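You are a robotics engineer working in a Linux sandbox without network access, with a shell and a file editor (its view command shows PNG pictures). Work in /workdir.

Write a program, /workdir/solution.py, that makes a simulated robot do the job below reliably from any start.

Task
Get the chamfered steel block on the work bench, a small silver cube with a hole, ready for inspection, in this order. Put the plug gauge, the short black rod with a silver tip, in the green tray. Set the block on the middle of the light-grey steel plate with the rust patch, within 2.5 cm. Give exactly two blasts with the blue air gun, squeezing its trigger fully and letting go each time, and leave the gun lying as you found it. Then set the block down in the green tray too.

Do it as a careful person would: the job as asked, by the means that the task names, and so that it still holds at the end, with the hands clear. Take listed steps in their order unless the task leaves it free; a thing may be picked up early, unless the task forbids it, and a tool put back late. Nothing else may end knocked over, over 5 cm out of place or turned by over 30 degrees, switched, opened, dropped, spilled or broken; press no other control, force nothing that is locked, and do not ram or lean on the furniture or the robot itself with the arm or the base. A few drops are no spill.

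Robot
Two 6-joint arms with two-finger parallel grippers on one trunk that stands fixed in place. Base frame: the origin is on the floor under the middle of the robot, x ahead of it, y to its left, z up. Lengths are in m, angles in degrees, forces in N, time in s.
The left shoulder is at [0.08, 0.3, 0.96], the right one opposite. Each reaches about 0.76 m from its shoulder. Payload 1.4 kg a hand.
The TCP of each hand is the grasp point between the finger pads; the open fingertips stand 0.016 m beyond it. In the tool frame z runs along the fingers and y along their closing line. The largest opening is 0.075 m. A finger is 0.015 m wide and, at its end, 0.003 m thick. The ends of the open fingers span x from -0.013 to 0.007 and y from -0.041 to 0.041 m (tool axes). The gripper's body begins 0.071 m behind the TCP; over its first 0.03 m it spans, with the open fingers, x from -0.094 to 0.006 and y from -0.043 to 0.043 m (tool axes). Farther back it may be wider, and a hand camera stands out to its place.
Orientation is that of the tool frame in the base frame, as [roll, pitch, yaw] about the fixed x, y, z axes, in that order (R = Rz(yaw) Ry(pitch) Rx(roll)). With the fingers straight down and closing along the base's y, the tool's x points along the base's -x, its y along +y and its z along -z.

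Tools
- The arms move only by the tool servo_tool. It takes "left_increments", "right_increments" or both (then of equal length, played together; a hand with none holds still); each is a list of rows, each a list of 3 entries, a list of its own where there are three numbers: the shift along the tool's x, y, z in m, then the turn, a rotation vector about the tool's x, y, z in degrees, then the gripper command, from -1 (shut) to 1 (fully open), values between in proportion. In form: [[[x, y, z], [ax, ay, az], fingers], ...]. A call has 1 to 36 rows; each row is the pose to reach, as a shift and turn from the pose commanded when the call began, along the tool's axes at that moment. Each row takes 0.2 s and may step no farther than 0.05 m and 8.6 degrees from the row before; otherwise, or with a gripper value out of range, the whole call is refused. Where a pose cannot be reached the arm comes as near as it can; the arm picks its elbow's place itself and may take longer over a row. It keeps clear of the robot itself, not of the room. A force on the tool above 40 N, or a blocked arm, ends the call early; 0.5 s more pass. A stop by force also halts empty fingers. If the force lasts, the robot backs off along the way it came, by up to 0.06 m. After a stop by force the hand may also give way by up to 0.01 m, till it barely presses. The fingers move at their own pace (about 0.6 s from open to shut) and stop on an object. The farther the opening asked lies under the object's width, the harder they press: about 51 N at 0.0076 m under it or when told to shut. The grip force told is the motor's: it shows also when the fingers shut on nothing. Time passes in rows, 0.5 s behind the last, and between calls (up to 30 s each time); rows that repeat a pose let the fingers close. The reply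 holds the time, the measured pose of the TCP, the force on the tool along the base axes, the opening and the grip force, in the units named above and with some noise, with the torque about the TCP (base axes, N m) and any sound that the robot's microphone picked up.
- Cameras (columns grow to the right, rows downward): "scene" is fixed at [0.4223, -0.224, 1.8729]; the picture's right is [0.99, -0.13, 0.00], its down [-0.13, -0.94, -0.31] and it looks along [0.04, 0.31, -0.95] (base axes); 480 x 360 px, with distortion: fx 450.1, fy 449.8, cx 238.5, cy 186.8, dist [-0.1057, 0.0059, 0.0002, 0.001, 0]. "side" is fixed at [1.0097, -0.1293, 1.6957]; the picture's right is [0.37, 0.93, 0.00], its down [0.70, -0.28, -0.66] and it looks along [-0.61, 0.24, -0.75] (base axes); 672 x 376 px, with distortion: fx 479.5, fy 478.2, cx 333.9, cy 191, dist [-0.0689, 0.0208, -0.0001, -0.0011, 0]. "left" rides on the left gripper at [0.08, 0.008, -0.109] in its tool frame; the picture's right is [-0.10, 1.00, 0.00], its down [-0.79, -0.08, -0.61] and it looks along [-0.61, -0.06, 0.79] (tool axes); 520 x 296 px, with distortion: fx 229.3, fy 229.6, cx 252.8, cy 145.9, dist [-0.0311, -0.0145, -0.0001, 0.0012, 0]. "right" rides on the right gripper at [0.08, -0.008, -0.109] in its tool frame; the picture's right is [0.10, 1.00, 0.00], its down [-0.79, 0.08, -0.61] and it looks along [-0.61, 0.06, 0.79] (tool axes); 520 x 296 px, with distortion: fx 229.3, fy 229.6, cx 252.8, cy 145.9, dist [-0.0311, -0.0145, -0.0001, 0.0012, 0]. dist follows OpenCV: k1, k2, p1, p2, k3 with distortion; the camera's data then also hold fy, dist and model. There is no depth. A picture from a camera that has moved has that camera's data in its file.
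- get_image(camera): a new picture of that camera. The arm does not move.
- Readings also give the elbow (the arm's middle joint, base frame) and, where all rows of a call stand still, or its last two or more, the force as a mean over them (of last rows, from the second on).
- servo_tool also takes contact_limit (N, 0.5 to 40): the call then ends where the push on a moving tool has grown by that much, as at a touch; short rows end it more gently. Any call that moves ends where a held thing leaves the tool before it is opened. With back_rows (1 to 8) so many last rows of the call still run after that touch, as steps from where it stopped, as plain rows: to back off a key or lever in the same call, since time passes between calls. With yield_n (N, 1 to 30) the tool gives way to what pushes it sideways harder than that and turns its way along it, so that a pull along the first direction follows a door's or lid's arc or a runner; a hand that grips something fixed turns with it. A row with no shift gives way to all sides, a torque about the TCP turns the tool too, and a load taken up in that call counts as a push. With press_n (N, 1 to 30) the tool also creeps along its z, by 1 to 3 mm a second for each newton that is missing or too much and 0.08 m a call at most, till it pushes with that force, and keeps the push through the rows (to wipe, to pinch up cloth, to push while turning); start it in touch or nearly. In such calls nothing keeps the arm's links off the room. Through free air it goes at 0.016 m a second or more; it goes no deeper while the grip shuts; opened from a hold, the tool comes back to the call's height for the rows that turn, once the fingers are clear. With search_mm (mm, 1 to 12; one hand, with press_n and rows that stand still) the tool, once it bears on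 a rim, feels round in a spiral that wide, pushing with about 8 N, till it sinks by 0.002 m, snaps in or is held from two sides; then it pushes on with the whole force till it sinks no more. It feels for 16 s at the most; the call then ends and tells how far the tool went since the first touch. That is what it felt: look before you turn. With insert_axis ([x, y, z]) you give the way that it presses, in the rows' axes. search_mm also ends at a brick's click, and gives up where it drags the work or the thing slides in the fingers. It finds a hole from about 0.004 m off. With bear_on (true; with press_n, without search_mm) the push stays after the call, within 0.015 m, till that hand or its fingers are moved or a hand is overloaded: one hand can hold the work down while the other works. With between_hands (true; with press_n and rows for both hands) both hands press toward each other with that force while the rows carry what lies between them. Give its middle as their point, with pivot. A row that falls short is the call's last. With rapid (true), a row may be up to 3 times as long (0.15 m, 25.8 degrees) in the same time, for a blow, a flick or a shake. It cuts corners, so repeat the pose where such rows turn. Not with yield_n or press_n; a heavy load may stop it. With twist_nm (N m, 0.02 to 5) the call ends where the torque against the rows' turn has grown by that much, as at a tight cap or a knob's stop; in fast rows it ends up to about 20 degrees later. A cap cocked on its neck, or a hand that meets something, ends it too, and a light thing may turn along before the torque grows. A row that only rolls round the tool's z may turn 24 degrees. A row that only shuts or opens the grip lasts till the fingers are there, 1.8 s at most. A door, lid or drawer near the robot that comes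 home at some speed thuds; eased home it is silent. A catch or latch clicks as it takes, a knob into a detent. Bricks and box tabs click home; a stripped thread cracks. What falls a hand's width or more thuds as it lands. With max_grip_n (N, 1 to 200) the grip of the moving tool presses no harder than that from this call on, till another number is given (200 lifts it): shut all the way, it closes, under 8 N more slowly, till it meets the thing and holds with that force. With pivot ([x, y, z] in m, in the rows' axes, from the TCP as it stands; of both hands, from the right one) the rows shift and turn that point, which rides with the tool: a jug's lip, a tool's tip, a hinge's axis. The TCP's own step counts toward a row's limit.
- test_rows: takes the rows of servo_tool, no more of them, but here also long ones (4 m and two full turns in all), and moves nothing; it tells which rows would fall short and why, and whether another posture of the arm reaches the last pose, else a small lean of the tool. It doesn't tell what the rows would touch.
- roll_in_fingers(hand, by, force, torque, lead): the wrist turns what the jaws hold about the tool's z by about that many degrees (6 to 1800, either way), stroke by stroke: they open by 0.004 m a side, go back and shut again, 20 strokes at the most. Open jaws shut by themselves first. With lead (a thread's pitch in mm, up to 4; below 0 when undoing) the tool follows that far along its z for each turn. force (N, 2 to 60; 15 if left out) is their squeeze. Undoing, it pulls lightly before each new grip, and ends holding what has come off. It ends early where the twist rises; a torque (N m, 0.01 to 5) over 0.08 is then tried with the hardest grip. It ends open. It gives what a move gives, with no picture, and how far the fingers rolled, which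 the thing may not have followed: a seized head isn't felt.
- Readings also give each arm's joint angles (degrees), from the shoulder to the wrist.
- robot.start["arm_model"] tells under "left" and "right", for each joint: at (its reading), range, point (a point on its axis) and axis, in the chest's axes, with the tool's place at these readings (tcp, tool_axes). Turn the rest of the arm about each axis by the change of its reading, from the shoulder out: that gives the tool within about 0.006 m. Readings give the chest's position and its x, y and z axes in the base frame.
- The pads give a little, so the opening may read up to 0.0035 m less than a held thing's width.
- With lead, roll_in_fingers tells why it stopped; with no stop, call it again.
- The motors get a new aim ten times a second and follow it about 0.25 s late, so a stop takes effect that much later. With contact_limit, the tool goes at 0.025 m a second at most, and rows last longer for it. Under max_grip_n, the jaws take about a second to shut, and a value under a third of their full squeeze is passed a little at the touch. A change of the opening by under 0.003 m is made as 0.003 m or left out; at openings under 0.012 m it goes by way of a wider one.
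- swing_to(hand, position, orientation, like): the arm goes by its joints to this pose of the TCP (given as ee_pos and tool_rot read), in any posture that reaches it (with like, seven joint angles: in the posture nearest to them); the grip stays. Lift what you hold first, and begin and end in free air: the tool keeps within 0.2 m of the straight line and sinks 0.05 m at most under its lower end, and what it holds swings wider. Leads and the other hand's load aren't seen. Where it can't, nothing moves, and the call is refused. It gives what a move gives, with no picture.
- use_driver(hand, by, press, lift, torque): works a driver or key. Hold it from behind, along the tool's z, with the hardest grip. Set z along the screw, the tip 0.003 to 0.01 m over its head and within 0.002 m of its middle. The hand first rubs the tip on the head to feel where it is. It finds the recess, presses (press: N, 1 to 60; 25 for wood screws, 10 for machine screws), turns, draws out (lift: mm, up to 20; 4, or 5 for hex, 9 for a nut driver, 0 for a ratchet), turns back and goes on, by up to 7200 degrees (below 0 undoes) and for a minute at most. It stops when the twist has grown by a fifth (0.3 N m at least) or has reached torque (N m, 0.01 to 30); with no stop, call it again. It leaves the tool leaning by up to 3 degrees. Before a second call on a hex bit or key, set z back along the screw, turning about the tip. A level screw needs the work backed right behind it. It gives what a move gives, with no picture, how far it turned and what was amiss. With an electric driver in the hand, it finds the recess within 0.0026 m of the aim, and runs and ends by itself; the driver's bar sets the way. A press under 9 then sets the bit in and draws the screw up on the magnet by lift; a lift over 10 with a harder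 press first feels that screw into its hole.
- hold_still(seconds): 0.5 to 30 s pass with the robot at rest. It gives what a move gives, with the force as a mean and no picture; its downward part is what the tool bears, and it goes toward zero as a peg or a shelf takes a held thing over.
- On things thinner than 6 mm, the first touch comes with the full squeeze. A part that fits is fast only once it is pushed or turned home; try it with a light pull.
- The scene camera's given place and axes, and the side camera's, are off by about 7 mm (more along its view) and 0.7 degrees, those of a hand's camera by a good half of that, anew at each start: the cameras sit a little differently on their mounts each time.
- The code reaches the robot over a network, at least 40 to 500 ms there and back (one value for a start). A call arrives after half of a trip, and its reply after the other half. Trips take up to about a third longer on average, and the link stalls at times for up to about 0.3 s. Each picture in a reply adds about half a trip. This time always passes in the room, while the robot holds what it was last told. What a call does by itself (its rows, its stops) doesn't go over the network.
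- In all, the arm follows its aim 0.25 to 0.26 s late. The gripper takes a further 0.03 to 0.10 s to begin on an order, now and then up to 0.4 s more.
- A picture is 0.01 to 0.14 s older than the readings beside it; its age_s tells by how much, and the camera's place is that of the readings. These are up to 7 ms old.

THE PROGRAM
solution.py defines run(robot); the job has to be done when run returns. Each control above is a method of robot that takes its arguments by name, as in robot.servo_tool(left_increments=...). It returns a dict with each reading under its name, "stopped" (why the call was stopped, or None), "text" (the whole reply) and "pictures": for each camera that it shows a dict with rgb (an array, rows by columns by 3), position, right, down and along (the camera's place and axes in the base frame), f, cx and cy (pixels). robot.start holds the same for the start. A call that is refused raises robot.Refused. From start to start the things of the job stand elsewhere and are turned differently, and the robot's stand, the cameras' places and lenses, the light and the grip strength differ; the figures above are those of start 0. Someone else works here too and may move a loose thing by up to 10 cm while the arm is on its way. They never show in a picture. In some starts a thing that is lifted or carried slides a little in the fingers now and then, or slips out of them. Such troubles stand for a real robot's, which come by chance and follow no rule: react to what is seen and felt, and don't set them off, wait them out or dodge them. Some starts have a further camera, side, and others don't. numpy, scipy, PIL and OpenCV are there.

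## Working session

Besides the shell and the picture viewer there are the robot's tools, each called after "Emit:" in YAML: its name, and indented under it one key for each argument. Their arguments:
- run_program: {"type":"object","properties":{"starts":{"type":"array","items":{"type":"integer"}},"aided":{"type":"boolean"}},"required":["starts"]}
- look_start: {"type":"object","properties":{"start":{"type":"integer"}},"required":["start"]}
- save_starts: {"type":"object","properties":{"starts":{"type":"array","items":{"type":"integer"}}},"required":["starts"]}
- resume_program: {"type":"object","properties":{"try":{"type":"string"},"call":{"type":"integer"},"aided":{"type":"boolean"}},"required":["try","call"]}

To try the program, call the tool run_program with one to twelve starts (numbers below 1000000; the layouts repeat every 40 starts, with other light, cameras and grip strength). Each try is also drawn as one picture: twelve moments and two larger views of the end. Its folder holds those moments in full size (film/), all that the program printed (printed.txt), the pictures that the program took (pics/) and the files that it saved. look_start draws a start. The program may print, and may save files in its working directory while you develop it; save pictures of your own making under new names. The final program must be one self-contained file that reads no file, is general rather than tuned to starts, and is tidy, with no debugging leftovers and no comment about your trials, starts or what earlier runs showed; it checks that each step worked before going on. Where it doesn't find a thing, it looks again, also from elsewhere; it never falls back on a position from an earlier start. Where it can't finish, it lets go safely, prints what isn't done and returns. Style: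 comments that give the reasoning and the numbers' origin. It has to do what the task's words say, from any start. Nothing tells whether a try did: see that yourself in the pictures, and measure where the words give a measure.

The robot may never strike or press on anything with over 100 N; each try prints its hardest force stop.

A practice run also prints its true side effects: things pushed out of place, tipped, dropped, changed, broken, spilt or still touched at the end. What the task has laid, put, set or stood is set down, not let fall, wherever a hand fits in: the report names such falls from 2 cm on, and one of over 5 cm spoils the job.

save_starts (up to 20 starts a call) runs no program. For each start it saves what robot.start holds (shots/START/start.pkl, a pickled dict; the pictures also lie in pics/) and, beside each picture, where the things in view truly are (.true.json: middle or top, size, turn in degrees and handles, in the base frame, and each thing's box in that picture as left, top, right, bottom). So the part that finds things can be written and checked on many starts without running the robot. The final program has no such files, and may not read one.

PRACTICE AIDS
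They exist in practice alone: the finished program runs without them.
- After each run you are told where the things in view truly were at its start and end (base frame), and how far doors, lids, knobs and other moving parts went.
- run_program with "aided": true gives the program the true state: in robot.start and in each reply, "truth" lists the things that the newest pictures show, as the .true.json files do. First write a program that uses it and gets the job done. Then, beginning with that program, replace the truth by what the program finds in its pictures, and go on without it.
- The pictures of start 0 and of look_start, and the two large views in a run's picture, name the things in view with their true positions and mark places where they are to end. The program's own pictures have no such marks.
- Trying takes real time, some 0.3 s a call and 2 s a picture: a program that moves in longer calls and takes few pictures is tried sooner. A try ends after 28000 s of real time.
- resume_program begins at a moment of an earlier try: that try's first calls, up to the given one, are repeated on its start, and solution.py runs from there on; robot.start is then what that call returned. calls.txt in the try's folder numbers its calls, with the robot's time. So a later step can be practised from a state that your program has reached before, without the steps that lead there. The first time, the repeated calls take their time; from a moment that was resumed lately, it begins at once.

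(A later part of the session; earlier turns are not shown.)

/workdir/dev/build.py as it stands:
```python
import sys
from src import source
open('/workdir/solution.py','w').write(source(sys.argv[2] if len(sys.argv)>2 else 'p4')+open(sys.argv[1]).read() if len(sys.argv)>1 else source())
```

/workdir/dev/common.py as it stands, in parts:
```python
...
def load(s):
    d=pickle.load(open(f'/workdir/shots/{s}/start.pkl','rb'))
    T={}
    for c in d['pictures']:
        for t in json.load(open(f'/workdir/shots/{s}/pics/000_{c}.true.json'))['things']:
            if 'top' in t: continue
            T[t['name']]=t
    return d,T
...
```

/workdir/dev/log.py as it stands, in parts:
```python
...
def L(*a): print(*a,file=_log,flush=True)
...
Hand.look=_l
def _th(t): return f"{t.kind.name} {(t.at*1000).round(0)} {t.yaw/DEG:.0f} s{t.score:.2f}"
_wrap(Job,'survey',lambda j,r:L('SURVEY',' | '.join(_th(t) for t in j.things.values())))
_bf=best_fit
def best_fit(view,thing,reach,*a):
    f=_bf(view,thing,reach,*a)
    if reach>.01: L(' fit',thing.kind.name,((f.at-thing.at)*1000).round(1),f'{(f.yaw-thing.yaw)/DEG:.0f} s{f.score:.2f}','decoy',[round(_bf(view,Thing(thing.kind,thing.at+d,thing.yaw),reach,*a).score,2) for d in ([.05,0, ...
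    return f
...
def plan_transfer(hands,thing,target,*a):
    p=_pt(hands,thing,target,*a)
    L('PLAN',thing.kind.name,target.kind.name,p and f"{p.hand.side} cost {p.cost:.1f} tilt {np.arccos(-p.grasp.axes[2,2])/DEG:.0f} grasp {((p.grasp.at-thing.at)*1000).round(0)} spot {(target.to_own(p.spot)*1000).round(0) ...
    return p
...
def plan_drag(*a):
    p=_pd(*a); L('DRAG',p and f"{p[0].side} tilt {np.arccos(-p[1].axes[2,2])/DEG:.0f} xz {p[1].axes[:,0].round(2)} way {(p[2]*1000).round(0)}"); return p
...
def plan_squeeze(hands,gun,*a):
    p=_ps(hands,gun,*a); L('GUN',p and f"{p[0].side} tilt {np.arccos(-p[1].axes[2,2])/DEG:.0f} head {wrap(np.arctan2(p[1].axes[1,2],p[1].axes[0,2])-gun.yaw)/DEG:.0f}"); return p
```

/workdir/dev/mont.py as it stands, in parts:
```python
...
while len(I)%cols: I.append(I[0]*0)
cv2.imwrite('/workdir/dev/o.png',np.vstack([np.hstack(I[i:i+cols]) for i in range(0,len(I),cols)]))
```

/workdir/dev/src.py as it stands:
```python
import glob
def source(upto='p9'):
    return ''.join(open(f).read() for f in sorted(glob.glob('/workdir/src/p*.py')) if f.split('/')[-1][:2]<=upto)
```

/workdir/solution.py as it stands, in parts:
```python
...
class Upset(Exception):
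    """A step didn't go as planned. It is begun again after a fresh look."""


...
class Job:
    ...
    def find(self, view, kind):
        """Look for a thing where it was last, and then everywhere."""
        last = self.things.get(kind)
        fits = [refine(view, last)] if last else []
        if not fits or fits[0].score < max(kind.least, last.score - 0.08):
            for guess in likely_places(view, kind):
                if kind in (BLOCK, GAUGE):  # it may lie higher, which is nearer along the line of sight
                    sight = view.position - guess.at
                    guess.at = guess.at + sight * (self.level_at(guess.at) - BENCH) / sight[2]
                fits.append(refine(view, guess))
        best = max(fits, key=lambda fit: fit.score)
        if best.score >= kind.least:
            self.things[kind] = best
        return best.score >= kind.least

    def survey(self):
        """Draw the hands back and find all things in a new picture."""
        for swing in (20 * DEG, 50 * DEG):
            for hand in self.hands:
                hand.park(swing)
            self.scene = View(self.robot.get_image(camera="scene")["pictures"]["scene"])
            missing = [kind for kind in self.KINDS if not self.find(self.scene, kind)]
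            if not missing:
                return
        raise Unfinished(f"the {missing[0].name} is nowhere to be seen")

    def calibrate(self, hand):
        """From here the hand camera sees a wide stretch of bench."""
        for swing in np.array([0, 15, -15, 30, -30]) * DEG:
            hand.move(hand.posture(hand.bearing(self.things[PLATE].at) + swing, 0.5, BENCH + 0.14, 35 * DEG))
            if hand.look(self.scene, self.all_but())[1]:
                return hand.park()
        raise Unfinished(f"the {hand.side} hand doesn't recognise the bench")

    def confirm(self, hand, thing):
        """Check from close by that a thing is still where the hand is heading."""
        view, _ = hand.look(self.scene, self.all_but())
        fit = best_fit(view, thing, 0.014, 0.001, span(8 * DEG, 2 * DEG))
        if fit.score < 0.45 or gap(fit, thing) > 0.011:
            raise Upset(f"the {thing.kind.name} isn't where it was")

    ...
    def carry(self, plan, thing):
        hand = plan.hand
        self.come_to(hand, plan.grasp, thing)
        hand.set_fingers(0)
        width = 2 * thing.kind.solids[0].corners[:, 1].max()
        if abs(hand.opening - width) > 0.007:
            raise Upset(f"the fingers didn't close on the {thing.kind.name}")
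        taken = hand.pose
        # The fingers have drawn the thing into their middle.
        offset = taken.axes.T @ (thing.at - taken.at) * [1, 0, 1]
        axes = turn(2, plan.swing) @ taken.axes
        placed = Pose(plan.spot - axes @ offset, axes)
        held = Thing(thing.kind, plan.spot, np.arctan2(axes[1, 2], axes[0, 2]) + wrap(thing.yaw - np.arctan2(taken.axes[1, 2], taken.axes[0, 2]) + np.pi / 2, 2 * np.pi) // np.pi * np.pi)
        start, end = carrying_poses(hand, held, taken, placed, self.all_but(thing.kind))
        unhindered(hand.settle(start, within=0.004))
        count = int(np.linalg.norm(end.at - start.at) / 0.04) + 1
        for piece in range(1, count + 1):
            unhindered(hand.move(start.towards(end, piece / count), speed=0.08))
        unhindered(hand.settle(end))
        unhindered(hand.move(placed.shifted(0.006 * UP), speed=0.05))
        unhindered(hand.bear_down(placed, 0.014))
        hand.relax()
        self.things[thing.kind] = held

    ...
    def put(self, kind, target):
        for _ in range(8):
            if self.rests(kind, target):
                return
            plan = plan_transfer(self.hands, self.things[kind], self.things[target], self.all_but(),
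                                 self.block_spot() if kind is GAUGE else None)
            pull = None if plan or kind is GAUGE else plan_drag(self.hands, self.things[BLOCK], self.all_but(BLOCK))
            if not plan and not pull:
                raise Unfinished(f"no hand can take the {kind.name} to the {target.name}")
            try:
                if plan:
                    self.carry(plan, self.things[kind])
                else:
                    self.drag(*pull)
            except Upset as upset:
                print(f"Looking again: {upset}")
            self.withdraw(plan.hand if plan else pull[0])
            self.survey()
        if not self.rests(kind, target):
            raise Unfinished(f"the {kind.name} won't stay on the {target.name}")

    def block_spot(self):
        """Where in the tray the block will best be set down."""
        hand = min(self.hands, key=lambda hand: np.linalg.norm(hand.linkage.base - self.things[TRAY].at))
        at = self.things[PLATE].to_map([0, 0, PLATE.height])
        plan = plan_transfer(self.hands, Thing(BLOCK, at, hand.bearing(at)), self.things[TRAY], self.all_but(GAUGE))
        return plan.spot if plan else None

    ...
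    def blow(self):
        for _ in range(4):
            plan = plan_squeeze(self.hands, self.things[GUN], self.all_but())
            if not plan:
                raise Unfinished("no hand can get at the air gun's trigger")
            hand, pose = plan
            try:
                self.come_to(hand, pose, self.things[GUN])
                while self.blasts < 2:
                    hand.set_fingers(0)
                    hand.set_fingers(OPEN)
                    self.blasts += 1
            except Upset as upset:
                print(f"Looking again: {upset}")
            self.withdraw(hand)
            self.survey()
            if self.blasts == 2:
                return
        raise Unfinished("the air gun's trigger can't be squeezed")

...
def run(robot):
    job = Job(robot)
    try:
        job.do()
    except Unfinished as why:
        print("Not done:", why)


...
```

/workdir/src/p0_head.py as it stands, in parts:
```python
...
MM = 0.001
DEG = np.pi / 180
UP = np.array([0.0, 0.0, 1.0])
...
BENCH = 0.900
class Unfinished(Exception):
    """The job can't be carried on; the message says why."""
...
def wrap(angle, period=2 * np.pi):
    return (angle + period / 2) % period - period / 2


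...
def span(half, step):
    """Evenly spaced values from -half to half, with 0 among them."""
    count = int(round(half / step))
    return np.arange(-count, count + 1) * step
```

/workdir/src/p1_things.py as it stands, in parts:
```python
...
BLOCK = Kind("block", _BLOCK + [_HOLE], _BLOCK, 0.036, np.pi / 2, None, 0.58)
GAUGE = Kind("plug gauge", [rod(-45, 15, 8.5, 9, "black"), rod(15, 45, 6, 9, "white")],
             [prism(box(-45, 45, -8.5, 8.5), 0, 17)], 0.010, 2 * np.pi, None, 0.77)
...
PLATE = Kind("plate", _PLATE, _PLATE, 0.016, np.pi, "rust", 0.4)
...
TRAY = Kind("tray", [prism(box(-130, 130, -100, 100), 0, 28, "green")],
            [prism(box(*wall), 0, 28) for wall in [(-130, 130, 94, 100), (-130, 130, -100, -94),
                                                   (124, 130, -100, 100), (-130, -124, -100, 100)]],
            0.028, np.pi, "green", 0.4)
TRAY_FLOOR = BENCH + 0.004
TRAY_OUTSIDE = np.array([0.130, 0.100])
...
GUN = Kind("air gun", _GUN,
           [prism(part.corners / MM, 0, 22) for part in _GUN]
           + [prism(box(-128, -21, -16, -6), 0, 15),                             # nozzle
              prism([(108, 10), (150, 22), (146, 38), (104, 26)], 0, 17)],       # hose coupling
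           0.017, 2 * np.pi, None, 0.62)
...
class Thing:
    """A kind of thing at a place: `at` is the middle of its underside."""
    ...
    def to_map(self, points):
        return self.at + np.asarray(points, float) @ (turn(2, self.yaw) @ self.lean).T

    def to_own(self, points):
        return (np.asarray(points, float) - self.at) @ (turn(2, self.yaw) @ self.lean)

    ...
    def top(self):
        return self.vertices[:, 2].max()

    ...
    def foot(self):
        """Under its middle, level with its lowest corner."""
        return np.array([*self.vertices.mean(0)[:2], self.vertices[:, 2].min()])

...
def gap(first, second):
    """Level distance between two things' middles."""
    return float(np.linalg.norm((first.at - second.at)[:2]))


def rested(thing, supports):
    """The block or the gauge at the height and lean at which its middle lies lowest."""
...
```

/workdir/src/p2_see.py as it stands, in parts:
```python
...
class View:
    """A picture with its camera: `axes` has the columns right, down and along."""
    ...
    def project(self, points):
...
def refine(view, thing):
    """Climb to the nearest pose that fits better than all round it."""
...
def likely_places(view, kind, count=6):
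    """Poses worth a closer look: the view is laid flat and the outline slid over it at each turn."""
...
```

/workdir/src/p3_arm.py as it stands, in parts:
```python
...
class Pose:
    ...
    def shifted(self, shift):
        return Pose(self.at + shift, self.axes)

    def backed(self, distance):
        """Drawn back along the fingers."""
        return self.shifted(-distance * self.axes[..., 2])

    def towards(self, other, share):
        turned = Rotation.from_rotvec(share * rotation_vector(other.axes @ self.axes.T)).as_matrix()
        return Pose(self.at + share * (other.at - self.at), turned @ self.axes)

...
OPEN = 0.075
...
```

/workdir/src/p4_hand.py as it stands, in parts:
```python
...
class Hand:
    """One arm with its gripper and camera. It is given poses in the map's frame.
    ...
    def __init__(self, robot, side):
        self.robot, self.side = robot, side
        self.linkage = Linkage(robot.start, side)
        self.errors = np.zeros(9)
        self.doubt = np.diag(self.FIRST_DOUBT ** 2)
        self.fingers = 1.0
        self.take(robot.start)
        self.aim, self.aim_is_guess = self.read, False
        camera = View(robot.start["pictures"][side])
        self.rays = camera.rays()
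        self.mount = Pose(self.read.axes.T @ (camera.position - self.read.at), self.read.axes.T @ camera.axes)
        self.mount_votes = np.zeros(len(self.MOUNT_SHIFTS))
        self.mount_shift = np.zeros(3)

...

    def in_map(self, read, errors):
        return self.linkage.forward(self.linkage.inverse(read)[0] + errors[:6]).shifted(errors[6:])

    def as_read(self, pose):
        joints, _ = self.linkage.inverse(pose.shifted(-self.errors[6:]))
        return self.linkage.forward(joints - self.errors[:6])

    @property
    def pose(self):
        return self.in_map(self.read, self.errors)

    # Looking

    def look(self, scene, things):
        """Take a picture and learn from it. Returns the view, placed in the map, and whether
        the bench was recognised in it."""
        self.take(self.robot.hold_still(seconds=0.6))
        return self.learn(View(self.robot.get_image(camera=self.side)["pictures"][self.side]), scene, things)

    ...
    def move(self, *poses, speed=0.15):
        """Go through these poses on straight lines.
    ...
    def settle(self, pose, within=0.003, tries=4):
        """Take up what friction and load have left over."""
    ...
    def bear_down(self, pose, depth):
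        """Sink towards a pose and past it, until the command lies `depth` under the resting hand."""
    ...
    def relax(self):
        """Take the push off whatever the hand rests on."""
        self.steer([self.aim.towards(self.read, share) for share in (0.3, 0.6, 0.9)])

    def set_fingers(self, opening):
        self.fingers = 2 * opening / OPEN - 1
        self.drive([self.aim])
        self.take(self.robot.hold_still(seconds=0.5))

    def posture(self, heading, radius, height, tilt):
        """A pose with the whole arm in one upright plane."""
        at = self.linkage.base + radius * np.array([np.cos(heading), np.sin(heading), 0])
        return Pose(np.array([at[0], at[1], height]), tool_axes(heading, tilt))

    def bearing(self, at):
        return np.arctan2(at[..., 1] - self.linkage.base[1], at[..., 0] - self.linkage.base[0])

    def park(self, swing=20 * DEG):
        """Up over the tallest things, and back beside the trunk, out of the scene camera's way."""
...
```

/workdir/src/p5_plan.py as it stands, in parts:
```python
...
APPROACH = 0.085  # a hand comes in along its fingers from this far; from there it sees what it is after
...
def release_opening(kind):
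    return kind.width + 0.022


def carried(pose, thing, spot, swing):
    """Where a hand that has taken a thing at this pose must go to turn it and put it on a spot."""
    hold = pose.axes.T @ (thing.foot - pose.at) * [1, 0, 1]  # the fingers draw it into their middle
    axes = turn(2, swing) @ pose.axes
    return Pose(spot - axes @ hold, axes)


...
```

```bash
cd /workdir; cat > src/p6_job.py <<'E'
# ---------------------------------------------------------------------------------------------
# The job
# ---------------------------------------------------------------------------------------------

class Upset(Exception):
    """A step didn't go as planned. It is begun again after a fresh look."""


def unhindered(stopped):
    if stopped:
        raise Upset(stopped)


class Job:
    KINDS = (PLATE, TRAY, GUN, GAUGE, BLOCK)  # what may lie underneath is found first
    TRAVEL = BENCH + 0.13                     # an empty hand passes over the vice at this height

    def __init__(self, robot):
        self.robot = robot
        self.hands = [Hand(robot, side) for side in ("left", "right")]
        self.scene = None
        self.things = {}
        self.doubted = None  # the thing that last seemed to have been moved
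        self.blasts = 0

    def all_but(self, kind=None):
        return [thing for thing in self.things.values() if thing.kind is not kind]

    # Finding things

    def scene_view(self):
        return View(self.robot.get_image(camera="scene")["pictures"]["scene"])

    def fit(self, view, thing):
        if thing.kind in (BLOCK, GAUGE):
            supports = [self.things[kind] for kind in self.KINDS[:self.KINDS.index(thing.kind)] if kind in self.things]
            for _ in range(2):  # if it lies higher than thought, it is nearer along the line of sight
                level, sight = thing.at[2], view.position - thing.at
                thing = rested(thing, supports)
                thing = refine(view, replace(thing, at=thing.at + sight * [1, 1, 0] * (thing.at[2] - level) / sight[2]))
            return thing
        return refine(view, thing)

    def find(self, view, kind):
        """Look for a thing where it was last, and then everywhere."""
        last = self.things.get(kind)
        fits = [self.fit(view, last)] if last else []
        if not fits or fits[0].score < max(kind.least, last.score - 0.08):
            fits += [self.fit(view, guess) for guess in likely_places(view, kind)]
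        best = max(fits, key=lambda fit: fit.score)
        if best.score >= kind.least:
            self.things[kind] = best
        return best.score >= kind.least

    def survey(self):
        """Draw the hands back and find all things in a new picture."""
        for swing in (20 * DEG, 50 * DEG):
            for hand in self.hands:
                hand.park(swing)
            self.scene = self.scene_view()
            missing = [kind for kind in self.KINDS if not self.find(self.scene, kind)]
            if not missing:
                return
        raise Unfinished(f"the {missing[0].name} is nowhere to be seen")

    def calibrate(self, hand):
        """From here the hand camera sees a wide stretch of bench."""
        for swing in np.array([0, 15, -15, 30, -30]) * DEG:
            hand.move(hand.posture(hand.bearing(self.things[PLATE].at) + swing, 0.5, BENCH + 0.14, 35 * DEG))
            if hand.look(self.scene, self.all_but())[1]:
                return hand.park()
        raise Unfinished(f"the {hand.side} hand doesn't recognise the bench")

    def confirm(self, hand, thing):
        """Check that a thing is still where the hand is heading.

        A steep hand sees the thing well but may hide it from the scene camera; a flat one sees
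        little more than its side, but leaves it in view from above.
        """
        view, _ = hand.look(self.scene, self.all_but())
        fit = best_fit(view, thing, 0.012, 0.001, span(8 * DEG, 2 * DEG))
        if fit.score > 0.52 and gap(fit, thing) < 0.009:
            return
        fit = refine(self.scene_view(), thing)
        if fit.score > 0.75 * thing.score and gap(fit, thing) < 0.004:
            return
        # If the last alarm turned out false, it is merely hard to see from here.
        if not (self.doubted and self.doubted.kind is thing.kind and gap(self.doubted, thing) < 0.004):
            self.doubted = thing
            raise Upset(f"the {thing.kind.name} isn't where it was")

    # Steps

    def come_to(self, hand, pose, thing, opening=OPEN):
        """Bring the hand to a pose by a thing. The last stretch goes one way only, since the
        joints' friction throws the hand off by up to a centimetre whenever they turn back."""
        hover = pose.backed(APPROACH)
        unhindered(hand.move(hover.shifted(UP * max(self.TRAVEL - hover.at[2], 0.02))))
        for back in (APPROACH, 0.04):
            unhindered(hand.move(pose.backed(back), speed=0.1))
            self.confirm(hand, thing)
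        if opening < OPEN:
            hand.set_fingers(opening)
        for back in (0.022, 0.010, 0):
            unhindered(hand.move(pose.backed(back), speed=0.05))
        unhindered(hand.settle(pose, within=0.004, tries=2))

    def withdraw(self, hand):
        """Leave the way the hand came, and open it."""
        away = hand.pose.backed(0.04).shifted(0.02 * UP)
        hand.move(away, speed=0.08)
        hand.rise(away)
        if hand.fingers < 1:
            hand.set_fingers(OPEN)

    def let_go(self, hand, kind):
        """Open the fingers, but first set down what they may still hold."""
        if hand.fingers == -1:
            if hand.opening > 0.008:
                hand.bear_down(hand.pose, 0.014)
                hand.relax()
            hand.set_fingers(min(max(release_opening(kind), hand.opening + 0.015), OPEN))

    def carry(self, plan, thing):
        hand = plan.hand
        self.come_to(hand, plan.grasp, thing, plan.opening)
        hand.set_fingers(0)
        # The gauge's tip is 5 mm thinner than its handle; a leaning block is up to 14 mm wider.
        if not -0.009 < hand.opening - thing.kind.width < (0.016 if thing.kind is BLOCK else 0.004):
            raise Upset(f"the fingers didn't close on the {thing.kind.name}")
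        placed = carried(hand.pose, thing, plan.spot, plan.swing)
        start, end = carrying_poses(hand, thing, hand.pose, placed, self.all_but(thing.kind))
        unhindered(hand.rise(start))
        unhindered(hand.move(end))
        unhindered(hand.settle(end, within=0.012))
        unhindered(hand.move(placed.shifted(0.008 * UP), speed=0.05))
        self.things[thing.kind] = replace(thing, at=plan.spot, yaw=thing.yaw + plan.swing)
        unhindered(hand.bear_down(placed, 0.012))
        hand.relax()
        hand.set_fingers(min(max(release_opening(thing.kind), hand.opening + 0.015), OPEN))

    def drag(self, hand, pose, way):
        """Draw the block along the bench with one fingertip on its top."""
        self.come_to(hand, pose.shifted(0.012 * UP), self.things[BLOCK])
        unhindered(hand.bear_down(pose, 0.045))
        pressed = hand.pose
        count = int(np.linalg.norm(way) / 0.012) + 1
        for piece in range(1, count + 1):
            unhindered(hand.move(pressed.shifted(way * piece / count), speed=0.03))
            if hand.pose.at[2] < pressed.at[2] - 0.005:  # the finger is sliding over the edge
                break
        hand.relax()

    def put(self, kind, target):
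        drags = 0
        for _ in range(10):
            if self.rests(kind, target):
                return
            thing = self.things[kind]
            plan = plan_transfer(self.hands, thing, self.things[target], self.all_but(),
                                 self.block_spot() if kind is GAUGE else None)
            if not plan and target is TRAY and not self.rests(kind, PLATE):  # the other hand may pass it on
                plan = plan_transfer(self.hands, thing, self.things[PLATE], self.all_but())
            pull = None
            if kind is BLOCK and thing.at[2] < TRAY_FLOOR and (not plan or (plan.cost > 7 and drags < 3)):
                pull = plan_drag(self.hands, thing, self.all_but(BLOCK))
            if not plan and not pull:
                raise Unfinished(f"no hand can take the {kind.name} to the {target.name}")
            hand = pull[0] if pull else plan.hand
            try:
                if pull:
                    drags += 1
                    self.drag(*pull)
                else:
                    self.carry(plan, thing)
            except Upset as upset:
                print(f"Looking again: {upset}")
            self.let_go(hand, kind)
            self.withdraw(hand)
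            self.survey()
        if not self.rests(kind, target):
            raise Unfinished(f"the {kind.name} won't stay on the {target.name}")

    def block_spot(self):
        """Where in the tray the block will best be set down."""
        hand = min(self.hands, key=lambda hand: np.linalg.norm(hand.linkage.base - self.things[TRAY].at))
        at = self.things[PLATE].to_map([0, 0, PLATE.height])
        plan = plan_transfer(self.hands, Thing(BLOCK, at, hand.bearing(at)), self.things[TRAY], self.all_but(GAUGE))
        return plan.spot if plan else None

    def rests(self, kind, target):
        thing, under = self.things[kind], self.things[target]
        if target is PLATE:
            return gap(thing, under) < 0.017
        return thing.at[2] < TRAY_FLOOR + MM and (abs(under.to_own(thing.vertices)[:, :2]) < TRAY_OUTSIDE).all()

    def blow(self):
        for _ in range(4):
            plan = plan_squeeze(self.hands, self.things[GUN], self.all_but())
            if not plan:
                raise Unfinished("no hand can get at the air gun's trigger")
            hand, pose = plan
            try:
                self.come_to(hand, pose, self.things[GUN])
                while self.blasts < 2:
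                    hand.set_fingers(0)
                    hand.set_fingers(OPEN)
                    self.blasts += 1
            except Upset as upset:
                print(f"Looking again: {upset}")
            self.withdraw(hand)
            self.survey()
            if self.blasts == 2:
                return
        raise Unfinished("the air gun's trigger can't be squeezed")

    def do(self):
        self.survey()
        for hand in self.hands:
            self.calibrate(hand)
        self.put(GAUGE, TRAY)
        self.put(BLOCK, PLATE)
        self.blow()
        self.put(BLOCK, TRAY)


def run(robot):
    job = Job(robot)
    try:
        job.do()
    except Unfinished as why:
        print("Not done:", why)
E
python3 - <<'E'
p='/workdir/src/p4_hand.py'; s=open(p).read()
s=s.replace('''    @property
    def sag(self):''','''    def rise(self, pose):
        """Go up to a pose. A load first has to bend the arm, by up to 3 cm, before it follows."""
        for _ in range(6):
            stopped = self.move(pose, speed=0.08) if self.pose.at[2] < pose.at[2] - 0.003 else None
            if stopped:
                return stopped
        return None

    @property
    def sag(self):''')
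open(p,'w').write(s)
p='/workdir/dev/log.py'; s=open(p).read()
s=s.replace(""",'decoy',[round(_bf(view,Thing(thing.kind,thing.at+d,thing.yaw),reach,*a).score,2) for d in ([.05,0,0],[0,.05,0],[0,-.05,0])])""",")")
s=s.replace('''{t.yaw/DEG:.0f} s{t.score:.2f}"''','''{t.yaw/DEG:.0f} s{t.score:.2f}"+(f" lean{np.arccos(t.lean[2,2])/DEG:.0f}" if t.lean[2,2]<.999 else "")''')
s=s.replace('''swing {wrap(p.swing)/DEG:.0f}")''','''swing {wrap(p.swing)/DEG:.0f} open {p.opening*1000:.0f}")''')
open(p,'w').write(s)
E
cat > dev/drop.py <<'E'

# ---- practice harness: let things fall on the way, to get pictures of how they land
import pickle
_rng=None; _drops={}
_cp=carrying_poses
def carrying_poses(hand,thing,taken,placed,things):
    global _rng
    if _rng is None: _rng=np.random.default_rng(int(hand.robot.start['pictures']['scene']['rgb'].sum()))
    start,end=_cp(hand,thing,taken,placed,things)
    plate=next(t for t in things if t.kind is PLATE)
    key=(thing.kind.name,placed.at[2]-(taken.at[2]-thing.foot[2])>.91)
    if key in _drops: return start,end
    _drops[key]=1
    y=abs(np.array([plate.to_own(thing.at+(placed.at-taken.at)*u)[1] for u in np.linspace(0,1,100)]))
    want_y=_rng.uniform(.052,.072) if key[1] else _rng.uniform(.052,.082)
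    u=np.abs(y-want_y).argmin()/99
    hand.rise(start); hand.move(start.towards(end,u)); hand.set_fingers(min(hand.opening+.012,OPEN)); hand.fingers=-1; hand.opening=0
    L('DROP',key,round(want_y*1000))
    raise Upset('practice drop')
_sv=Job.scene_view; _n=[0]
def _scene_view(j):
    r=j.robot.get_image(camera='scene'); v=View(r['pictures']['scene']); _n[0]+=1
    tr=[t for t in r.get('truth',[]) if 'centre' in t and t['name'] in('plug gauge','chamfered steel block','steel plate','green tray','air blow gun')]
    pickle.dump(dict(pic=r['pictures']['scene'],truth=tr,things={k.name:(t.at,t.yaw,t.score) for k,t in j.things.items()},hand=[h.pose.at for h in j.hands]),open(f'scene{_n[0]:02d}.pkl','wb'))
    L('TRUTH',' | '.join(f"{t['name'][-5:]} {(np.array(t['centre'])*1000).round()} {t['yaw']} tilt {t.get('tilt')}" for t in tr if t['name'][-5:] in('gauge','block','plate')))
    return v
Job.scene_view=_scene_view
E
cd dev; cat log.py drop.py > e.py; python3 build.py e.py p9; cd ..; python3 -c "import solution"; rm -f log.txt
```

```text
(no output)
```

Emit:
run_program:
  starts: [0,3,5,8,11,13]
  aided: true

```text
start 0: the program ran to its end; ended at 137 s after 71 calls; force stops 0; side effects: none; picture: runs/013_start0/film.png
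truly, at the start (base frame, m): plug gauge middle [0.51, 0.0, 0.925], turned 180.0 degrees; green tray middle [0.56, 0.175, 0.914], turned -180.0 degrees; chamfered steel block middle [0.614, -0.118, 0.918], turned -118.0 degrees; steel plate middle [0.51, 0.0, 0.908], turned -90.0 degrees; blue air gun trigger middle [0.536, -0.18, 0.91], turned to -0.0 degrees (shut 0.0, open 14.0); green tray top [0.56, 0.175, 0.902], turned 179.0 degrees; air blow gun middle [0.503, -0.195, 0.911], turned -4.0 degrees; scrap tin middle [0.49, 0.48, 0.93], turned -180.0 degrees; steel slug middle [0.49, 0.499, 0.908], turned -180.0 degrees; wire brush middle [0.58, 0.66, 0.92], turned -100.0 degrees; vice jaw middle [0.738, 0.36, 0.943], slid to 0.0 (shut -0.03, open 0.052)
truly, at the end (base frame, m): plug gauge middle [0.564, 0.116, 0.912], turned 179.0 degrees; green tray middle [0.56, 0.175, 0.914], turned -180.0 degrees; chamfered steel block middle [0.547, -0.076, 0.925], turned -86.0 degrees; steel plate middle [0.51, 0.0, 0.908], turned -90.0 degrees; blue air gun trigger middle [0.536, -0.18, 0.91], turned to -0.0 degrees (shut 0.0, open 14.0); green tray top [0.56, 0.175, 0.902], turned 179.0 degrees; scrap tin middle [0.49, 0.48, 0.93], turned -180.0 degrees; steel slug middle [0.49, 0.499, 0.908], turned -180.0 degrees; wire brush middle [0.58, 0.66, 0.92], turned -100.0 degrees; air blow gun middle [0.503, -0.195, 0.911], turned -4.0 degrees; rubber stamp middle [0.49, 0.9, 0.939], turned -180.0 degrees
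truly, parts that move: blue air gun trigger turns from 0 (shut) to 14 (open) degrees: -0 at the start, -0 to -0 on the way, -0 at the end; vice jaw slides from -30 (shut) to 52 (open) mm: 0 at the start, 0 to 0 on the way, 0 at the end
Looking again: practice drop
Looking again: practice drop
Not done: the plug gauge is nowhere to be seen

start 3: the program ran to its end; ended at 216 s after 105 calls; force stops 0; side effects: none; picture: runs/013_start3/film.png
truly, at the start (base frame, m): plug gauge middle [0.51, -0.05, 0.925], turned 180.0 degrees; green tray middle [0.56, 0.125, 0.914], turned -180.0 degrees; chamfered steel block middle [0.664, -0.168, 0.918], turned -132.0 degrees; steel plate middle [0.51, -0.05, 0.908], turned -90.0 degrees; blue air gun trigger middle [0.536, -0.23, 0.91], turned to -0.0 degrees (shut 0.0, open 14.0); green tray top [0.56, 0.125, 0.902], turned 179.0 degrees; steel slug middle [0.471, 0.43, 0.908], turned 180.0 degrees; steel slug middle [0.49, 0.411, 0.908], turned 180.0 degrees; scrap tin middle [0.49, 0.43, 0.93], turned -180.0 degrees; steel slug middle [0.49, 0.449, 0.908], turned -180.0 degrees; steel slug middle [0.509, 0.43, 0.908], turned 180.0 degrees; air blow gun middle [0.503, -0.245, 0.911], turned -4.0 degrees; wire brush middle [0.58, 0.61, 0.92], turned -100.0 degrees; vice jaw middle [0.738, 0.31, 0.943], slid to 0.0 (shut -0.03, open 0.052)
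truly, at the end (base frame, m): plug gauge middle [0.536, 0.011, 0.908], turned 176.0 degrees; green tray middle [0.557, 0.131, 0.914], turned 179.0 degrees; chamfered steel block middle [0.664, -0.168, 0.918], turned -132.0 degrees; steel plate middle [0.51, -0.05, 0.908], turned -90.0 degrees; blue air gun trigger middle [0.536, -0.23, 0.91], turned to -0.0 degrees (shut 0.0, open 14.0); green tray top [0.557, 0.131, 0.902], turned 178.0 degrees; steel slug middle [0.471, 0.43, 0.908], turned 180.0 degrees; scrap tin middle [0.49, 0.43, 0.93], turned -180.0 degrees; steel slug middle [0.49, 0.449, 0.908], turned -180.0 degrees; steel slug middle [0.49, 0.411, 0.908], turned 180.0 degrees; steel slug middle [0.509, 0.43, 0.908], turned 180.0 degrees; wire brush middle [0.58, 0.61, 0.92], turned -100.0 degrees; air blow gun middle [0.503, -0.245, 0.911], turned -4.0 degrees
truly, parts that move: blue air gun trigger turns from 0 (shut) to 14 (open) degrees: -0 at the start, -0 to -0 on the way, -0 at the end; vice jaw slides from -30 (shut) to 52 (open) mm: 0 at the start, 0 to 0 on the way, 0 at the end; vice crank turns from 0 (shut) to 360 (open) degrees: 0 at the start, 0 to 0 on the way, 0 at the end
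Looking again: practice drop
Looking again: the plug gauge isn't where it was
Looking again: the fingers didn't close on the plug gauge
Looking again: the fingers didn't close on the plug gauge
Not done: the plug gauge is nowhere to be seen

start 5: the program ran to its end; ended at 325 s after 226 calls; force stops 0; side effects: none; picture: runs/013_start5/film.png
truly, at the start (base frame, m): plug gauge middle [0.56, -0.05, 0.925], turned 180.0 degrees; green tray middle [0.61, 0.125, 0.914], turned -180.0 degrees; chamfered steel block middle [0.676, -0.159, 0.918], turned 173.0 degrees; steel plate middle [0.56, -0.05, 0.908], turned -90.0 degrees; blue air gun trigger middle [0.586, -0.23, 0.91], turned to -0.0 degrees (shut 0.0, open 14.0); green tray top [0.61, 0.125, 0.902], turned 179.0 degrees; steel slug middle [0.521, 0.43, 0.908], turned 180.0 degrees; steel slug middle [0.54, 0.411, 0.908], turned 180.0 degrees; scrap tin middle [0.54, 0.43, 0.93], turned -180.0 degrees; steel slug middle [0.54, 0.449, 0.908], turned -180.0 degrees; steel slug middle [0.559, 0.43, 0.908], turned 180.0 degrees; air blow gun middle [0.553, -0.245, 0.911], turned -4.0 degrees; wire brush middle [0.63, 0.61, 0.92], turned -100.0 degrees; vice jaw middle [0.788, 0.31, 0.943], slid to 0.0 (shut -0.03, open 0.052)
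truly, at the end (base frame, m): plug gauge middle [0.659, 0.141, 0.912], turned 165.0 degrees; green tray middle [0.61, 0.125, 0.914], turned 180.0 degrees; chamfered steel block middle [0.558, 0.106, 0.922], turned -142.0 degrees; steel plate middle [0.56, -0.05, 0.908], turned -90.0 degrees; blue air gun trigger middle [0.579, -0.247, 0.91], turned to -0.0 degrees (shut 0.0, open 14.0); green tray top [0.61, 0.125, 0.902], turned 179.0 degrees; steel slug middle [0.521, 0.43, 0.908], turned 180.0 degrees; scrap tin middle [0.54, 0.43, 0.93], turned -180.0 degrees; steel slug middle [0.54, 0.411, 0.908], turned 180.0 degrees; steel slug middle [0.54, 0.449, 0.908], turned -180.0 degrees; steel slug middle [0.559, 0.43, 0.908], turned 180.0 degrees; air blow gun middle [0.544, -0.255, 0.911], turned -14.0 degrees; wire brush middle [0.63, 0.61, 0.92], turned -100.0 degrees
truly, parts that move: blue air gun trigger turns from 0 (shut) to 14 (open) degrees: -0 at the start, -0 to 14 on the way, -0 at the end; vice jaw slides from -30 (shut) to 52 (open) mm: 0 at the start, 0 to 0 on the way, 0 at the end; vice crank turns from 0 (shut) to 360 (open) degrees: 0 at the start, 0 to 0 on the way, 0 at the end
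Looking again: the plug gauge isn't where it was
Looking again: practice drop
Looking again: practice drop
Looking again: practice drop

start 8: the program ran to its end; ended at 309 s after 224 calls; force stops 0; side effects: none; picture: runs/013_start8/film.png
truly, at the start (base frame, m): plug gauge middle [0.56, 0.0, 0.925], turned 180.0 degrees; green tray middle [0.596, 0.174, 0.914], turned -177.0 degrees; chamfered steel block middle [0.71, -0.092, 0.918], turned 15.0 degrees; steel plate middle [0.56, 0.0, 0.908], turned -90.0 degrees; blue air gun trigger middle [0.586, -0.18, 0.91], turned to -0.0 degrees (shut 0.0, open 14.0); green tray top [0.596, 0.174, 0.902], turned -178.0 degrees; air blow gun middle [0.553, -0.195, 0.911], turned -4.0 degrees; steel slug middle [0.521, 0.48, 0.908], turned 180.0 degrees; steel slug middle [0.54, 0.461, 0.908], turned 180.0 degrees; scrap tin middle [0.54, 0.48, 0.93], turned -180.0 degrees; steel slug middle [0.54, 0.499, 0.908], turned -180.0 degrees; steel slug middle [0.559, 0.48, 0.908], turned 180.0 degrees
truly, at the end (base frame, m): plug gauge middle [0.61, 0.1, 0.912], turned -178.0 degrees; green tray middle [0.596, 0.174, 0.914], turned -177.0 degrees; chamfered steel block middle [0.524, 0.141, 0.922], turned 23.0 degrees; steel plate middle [0.56, 0.0, 0.908], turned -90.0 degrees; blue air gun trigger middle [0.576, -0.191, 0.91], turned to -0.0 degrees (shut 0.0, open 14.0); green tray top [0.596, 0.174, 0.902], turned -178.0 degrees; steel slug middle [0.521, 0.48, 0.908], turned 180.0 degrees; scrap tin middle [0.54, 0.48, 0.93], turned -180.0 degrees; steel slug middle [0.54, 0.461, 0.908], turned 180.0 degrees; steel slug middle [0.54, 0.499, 0.908], turned -180.0 degrees; steel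 slug middle [0.559, 0.48, 0.908], turned 180.0 degrees; air blow gun middle [0.543, -0.204, 0.911], turned -6.0 degrees; wire brush middle [0.63, 0.66, 0.92], turned -100.0 degrees
truly, parts that move: blue air gun trigger turns from 0 (shut) to 14 (open) degrees: -0 at the start, -0 to 14 on the way, -0 at the end; vice jaw slides from -30 (shut) to 52 (open) mm: 0 at the start, 0 to 0 on the way, 0 at the end
Looking again: practice drop
Looking again: the block isn't where it was
Looking again: practice drop
Looking again: the block isn't where it was
Looking again: the block isn't where it was
Looking again: practice drop

start 11: the program ran to its end; ended at 485 s after 306 calls; force stops 1, the hardest at 40 N; side effects: block done tipped; picture: runs/013_start11/film.png
truly, at the start (base frame, m): plug gauge middle [0.56, 0.0, 0.925], turned 180.0 degrees; green tray middle [0.61, 0.175, 0.914], turned -180.0 degrees; chamfered steel block middle [0.552, -0.113, 0.918], turned -13.0 degrees; steel plate middle [0.56, 0.0, 0.908], turned -90.0 degrees; blue air gun trigger middle [0.586, -0.18, 0.91], turned to -0.0 degrees (shut 0.0, open 14.0); green tray top [0.61, 0.175, 0.902], turned 179.0 degrees; air blow gun middle [0.553, -0.195, 0.911], turned -4.0 degrees; scrap tin middle [0.54, 0.48, 0.93], turned -180.0 degrees; steel slug middle [0.559, 0.48, 0.908], turned 180.0 degrees; steel slug middle [0.54, 0.499, 0.908], turned -180.0 degrees; vice jaw middle [0.788, 0.36, 0.943], slid to 0.0 (shut -0.03, open 0.052); wire brush middle [0.63, 0.66, 0.92], turned -100.0 degrees
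truly, at the end (base frame, m): plug gauge middle [0.615, 0.211, 0.912], turned 149.0 degrees; green tray middle [0.652, 0.188, 0.914], turned 173.0 degrees; chamfered steel block middle [0.579, 0.161, 0.925], turned 74.0 degrees; steel plate middle [0.56, 0.0, 0.908], turned -90.0 degrees; blue air gun trigger middle [0.582, -0.188, 0.91], turned to -0.0 degrees (shut 0.0, open 14.0); green tray top [0.652, 0.188, 0.902], turned 172.0 degrees; scrap tin middle [0.54, 0.48, 0.93], turned -180.0 degrees; steel slug middle [0.54, 0.499, 0.908], turned -180.0 degrees; steel slug middle [0.559, 0.48, 0.908], turned 180.0 degrees; air blow gun middle [0.547, -0.197, 0.911], turned -13.0 degrees; wire brush middle [0.63, 0.66, 0.92], turned -100.0 degrees
truly, parts that move: blue air gun trigger turns from 0 (shut) to 14 (open) degrees: -0 at the start, -0 to 14 on the way, -0 at the end; vice jaw slides from -30 (shut) to 52 (open) mm: 0 at the start, 0 to 0 on the way, 0 at the end; vice crank turns from 0 (shut) to 360 (open) degrees: 0 at the start, 0 to 0 on the way, 0 at the end
Looking again: practice drop
Looking again: the plug gauge isn't where it was
Looking again: the fingers didn't close on the plug gauge
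Looking again: the fingers didn't close on the plug gauge
Looking again: practice drop
Looking again: the block isn't where it was
Looking again: practice drop
Looking again: stopped in row 2 (right hand): the force on the tool passed its limit at 40 N (the readings are from after the stop); the commanded pose is now the measured one

start 13: the program ran to its end; ended at 99 s after 53 calls; force stops 0; side effects: none; picture: runs/013_start13/film.png
truly, at the start (base frame, m): plug gauge middle [0.51, 0.0, 0.925], turned 180.0 degrees; green tray middle [0.554, 0.2, 0.914], turned -180.0 degrees; chamfered steel block middle [0.611, -0.121, 0.918], turned -59.0 degrees; steel plate middle [0.51, 0.0, 0.908], turned -90.0 degrees; blue air gun trigger middle [0.536, -0.18, 0.91], turned to -0.0 degrees (shut 0.0, open 14.0); green tray top [0.554, 0.2, 0.902], turned 179.0 degrees; air blow gun middle [0.503, -0.195, 0.911], turned -4.0 degrees; scrap tin middle [0.49, 0.48, 0.93], turned -180.0 degrees; wire brush middle [0.58, 0.66, 0.92], turned -100.0 degrees; vice jaw middle [0.738, 0.36, 0.943], slid to 0.0 (shut -0.03, open 0.052)
truly, at the end (base frame, m): plug gauge middle [0.536, 0.067, 0.909], turned -168.0 degrees; green tray middle [0.554, 0.2, 0.914], turned -180.0 degrees; chamfered steel block middle [0.611, -0.121, 0.918], turned -59.0 degrees; steel plate middle [0.51, 0.0, 0.908], turned -90.0 degrees; blue air gun trigger middle [0.536, -0.18, 0.91], turned to -0.0 degrees (shut 0.0, open 14.0); green tray top [0.554, 0.2, 0.902], turned 179.0 degrees; scrap tin middle [0.49, 0.48, 0.93], turned -180.0 degrees; wire brush middle [0.58, 0.66, 0.92], turned -100.0 degrees
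truly, parts that move: blue air gun trigger turns from 0 (shut) to 14 (open) degrees: -0 at the start, -0 to -0 on the way, -0 at the end; vice jaw slides from -30 (shut) to 52 (open) mm: 0 at the start, 0 to 0 on the way, 0 at the end
Looking again: the plug gauge isn't where it was
Looking again: practice drop
Not done: the plug gauge is nowhere to be seen
```

```bash
cd /workdir/dev; python3 rep.py 13
```

```text
013_start3 [b>t l c0.8 t35] [p>t l c1.2 t35] 0.77 0.78 op16.9 [b>t l c0.8 t35] [p>t l c30.0 t40] 0.55 0.52 [b>t l c0.8 t35] [p>t l c30.4 t40] 0.55 0.44 op0.0 [b>t l c0.8 t35] [p>t l c24.6 t40] 0.66 0.59 op0.0 !! survey the plug gauge is nowhere to be seen gunyaw ['-1'] ['-2']
013_start8 [b>t l c0.9 t40] [p>t l c1.2 t40] 0.75 0.74 op14.6 [b>p r c2.6 t55] 0.48 [b>p r c2.3 t52] 0.49 0.39 op41.9 [b>p r c3.7 t52] 0.61 0.38 [b>p r c3.7 t52] 0.62 0.36 op41.9 dz-0.6 [GUN right tilt 35 head 37] 0.66 0.61 <click> op36.0 <click> op35.7 [b>t l c1.0 t40] 0.64 0.50 [b>t l c1.0 t40] 0.63 0.52 op41.9 [b>t r c3.5 t48] 0.65 0.52 op41.9 dz2.8 gunyaw ['358'] ['354']
013_start5 [b>t l c1.1 t44] [p>t l c1.7 t44] 0.09 [b>t l c1.1 t44] [p>t l c1.5 t44] 0.71 0.72 op16.8 [b>t l c1.1 t44] [p>t l c1.5 t40] 0.74 0.73 op16.8 dz-1.8 [b>p r c0.8 t48] 0.59 0.52 op41.8 [b>p r c5.5 t44] 0.74 0.70 op41.8 dz0.1 [GUN right tilt 35 head 37] 0.65 0.59 <click> op35.6 <click> op33.6 [b>t l c1.1 t44] 0.65 0.55 op41.8 [b>t r c1.8 t44] 0.61 0.48 op42.0 dz2.2 gunyaw ['358'] ['350']
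013_start13 [b>t l c0.9 t30] [p>t l c1.1 t30] 0.75 0.18 [b>t l c0.9 t30] [p>t l c1.1 t30] 0.65 0.68 op16.9 !! survey the plug gauge is nowhere to be seen gunyaw ['357'] ['358']
013_start0 [b>t l c0.8 t35] [p>t l c1.1 t35] 0.72 0.75 op17.0 [b>p r c0.4 t44] 0.72 0.69 op41.8 !! survey the plug gauge is nowhere to be seen gunyaw ['354'] ['354']
013_start11 [b>t l c0.9 t40] [p>t l c1.2 t40] 0.78 0.76 op14.8 [b>t l c0.9 t40] [p>t l c23.7 t52] 0.33 [b>t l c0.9 t40] [p>t l c22.5 t52] 0.35 0.31 op3.3 [b>t l c0.9 t40] [p>t l c22.5 t48] 0.36 0.36 op3.0 [b>t l c1.0 t40] [p>t l c18.8 t40] LOOKFAIL 0.45 0.40 op11.8 dz-1.0 [b>p r c0.3 t40] 0.67 0.55 op41.8 [b>p r c1.1 t35] 0.48 [b>p r c1.1 t35] 0.48 0.43 op41.8 dz-0.6 [GUN right tilt 30 head 37] 0.74 0.69 <click> op37.7 <click> op36.3 [b>t l c1.4 t40] 0.68 0.53 op41.8 [b>t r c5.9 t55] 0.32 LOOKFAIL 0.26 op42.2 dz-10.4 [b>t l c4.3 t44] 0.42 0.21 op41.8 dz-0.7 gunyaw ['355'] ['345']
```

```bash
cd /workdir; for s in 0 3 5 8 11 13; do echo == $s; grep -A12 -E '^DROP' runs/013_start$s/log.txt | grep -E 'DROP|TRUTH|SURVEY' | sed -e 's/SURVEY.*air gun[^|]*|/   seen/' | cut -c1-190; done; cat > dev/z.py <<'E'
import sys,glob,pickle
from src import source
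exec(source('p2'))
I=[]
for d in sys.argv[1:]:
  last=None
  for f in sorted(glob.glob(f'/workdir/runs/{d}/scene*.pkl')):
    D=pickle.load(open(f,'rb')); T={t['name'][-5:]:t for t in D['truth']}
    if max(np.hypot(h[0]-.34,abs(h[1])-.4) for h in D['hand'])>.05: continue
    for n in('gauge','block'):
        if n in T and last and n in last and np.linalg.norm(np.subtract(T[n]['centre'],last[n]['centre']))>.01:
            y=T[n]['centre'][1]-T['plate']['centre'][1]
            if .03<abs(y)<.125:
                v=View(D['pic']); c=v.project(np.array(T[n]['centre'])); K=4
                im=cv2.warpAffine(v.rgb,np.array([[K,0,130-K*c[0]],[0,K,130-K*c[1]]]),(260,260),flags=cv2.INTER_CUBIC)[...,::-1].copy()
                cv2.putText(im,f"{d[9:]}/{f[-6:-4]} t{T[n]['tilt']} z{T[n]['centre'][2]}",(3,14),0,.5,(0,255,255),1); I.append(im)
    last=T
while len(I)%6: I.append(I[0]*0)
cv2.imwrite('/workdir/dev/o.png',np.vstack([np.hstack(I[i:i+6]) for i in range(0,len(I),6)]))
E
cd dev; python3 z.py 013_start{0,3,5,8,11,13}
```

```text
== 0
DROP ('plug gauge', np.False_) 76
TRUTH gauge [564. 116. 912.] 179.0 tilt 150 | block [ 614. -118.  918.] -118.0 tilt 0 | plate [510.   0. 908.] -90.0 tilt 0
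TRUTH gauge [564. 116. 912.] 179.0 tilt 150 | block [ 614. -118.  918.] -118.0 tilt 0 | plate [510.   0. 908.] -90.0 tilt 0
   seen plug gauge [553. 110. 904.] 5 s0.77 | block [ 604. -120.  900.] 62 s0.86
DROP ('block', np.True_) 63
TRUTH gauge [564. 116. 912.] 179.0 tilt 150 | block [547. -76. 925.] -86.0 tilt 24 | plate [510.   0. 908.] -90.0 tilt 0
TRUTH gauge [564. 116. 912.] 179.0 tilt 150 | block [547. -76. 925.] -86.0 tilt 24 | plate [510.   0. 908.] -90.0 tilt 0
== 3
DROP ('plug gauge', np.False_) 56
TRUTH gauge [536.  11. 908.] 176.0 tilt 30 | block [ 664. -168.  918.] -132.0 tilt 0 | plate [510. -50. 908.] -90.0 tilt 0
   seen plug gauge [519.   9. 900.] 358 s0.90 | block [ 646. -169.  900.] 49 s0.81
== 5
DROP ('plug gauge', np.False_) 63
TRUTH gauge [575. -36. 924.] 161.0 tilt 30 | block [ 676. -159.  918.] 173.0 tilt 0 | plate [560. -50. 908.] -90.0 tilt 0
   seen plug gauge [574. -32. 916.] 341 s0.95 | block [ 677. -154.  900.] 83 s0.83
DROP ('block', np.True_) 66
TRUTH gauge [659. 141. 912.] 165.0 tilt 30 | block [ 629. -123.  918.] -167.0 tilt 0 | plate [560. -50. 908.] -90.0 tilt 0
   seen plug gauge [656. 145. 904.] 346 s0.94 | block [ 629. -119.  900.] 13 s0.78
DROP ('block', np.False_) 60
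TRUTH gauge [659. 141. 912.] 165.0 tilt 30 | block [553.  -7. 939.] -117.0 tilt 17 | plate [560. -50. 908.] -90.0 tilt 0
   seen plug gauge [656. 146. 904.] 346 s0.94 | block [549.  -7. 916.] 66 s0.72
== 8
DROP ('plug gauge', np.False_) 80
TRUTH gauge [610. 100. 912.] -178.0 tilt 30 | block [710. -92. 918.] 15.0 tilt 0 | plate [560.   0. 908.] -90.0 tilt 0
   seen plug gauge [607.  91. 904.] 2 s0.93 | block [706. -98. 900.] 13 s0.79
TRUTH gauge [610. 100. 912.] -178.0 tilt 30 | block [710. -92. 918.] 15.0 tilt 0 | plate [560.   0. 908.] -90.0 tilt 0
DROP ('block', np.True_) 65
TRUTH gauge [610. 100. 912.] -178.0 tilt 30 | block [653. -64. 918.] 28.0 tilt 0 | plate [560.   0. 908.] -90.0 tilt 0
   seen plug gauge [607.  91. 904.] 2 s0.93 | block [649. -71. 900.] 28 s0.76
DROP ('block', np.False_) 53
TRUTH gauge [610. 100. 912.] -178.0 tilt 30 | block [556.  41. 934.] 67.0 tilt 0 | plate [560.   0. 908.] -90.0 tilt 0
   seen plug gauge [607.  91. 904.] 2 s0.93 | block [553.  35. 916.] 62 s0.75
== 11
DROP ('plug gauge', np.False_) 62
TRUTH gauge [592.  63. 908.] -179.0 tilt 30 | block [ 552. -113.  918.] -13.0 tilt 0 | plate [560.   0. 908.] -90.0 tilt 0
   seen plug gauge [659.  70. 900.] 185 s0.82 | block [ 554. -108.  900.] 77 s0.89
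DROP ('block', np.True_) 65
TRUTH gauge [615. 210. 912.] 149.0 tilt 30 | block [544. -76. 926.] -20.0 tilt 28 | plate [560.   0. 908.] -90.0 tilt 0
   seen plug gauge [619. 213. 904.] 328 s0.88 | block [547. -78. 900.] 66 s0.83
TRUTH gauge [615. 210. 912.] 149.0 tilt 30 | block [544. -76. 926.] -20.0 tilt 28 | plate [560.   0. 908.] -90.0 tilt 0
DROP ('block', np.False_) 70
TRUTH gauge [615. 211. 912.] 149.0 tilt 30 | block [568.  73. 921.] -2.0 tilt 90 | plate [560.   0. 908.] -90.0 tilt 0
   seen plug gauge [619. 214. 904.] 328 s0.87 | block [574.  77. 900.] -7 s0.76
TRUTH gauge [615. 211. 912.] 149.0 tilt 30 | block [568.  73. 921.] -2.0 tilt 90 | plate [560.   0. 908.] -90.0 tilt 0
== 13
DROP ('plug gauge', np.False_) 62
TRUTH gauge [536.  67. 909.] -168.0 tilt 2 | block [ 611. -121.  918.] -59.0 tilt 0 | plate [510.   0. 908.] -90.0 tilt 0
TRUTH gauge [536.  67. 909.] -168.0 tilt 2 | block [ 611. -121.  918.] -59.0 tilt 0 | plate [510.   0. 908.] -90.0 tilt 0
```

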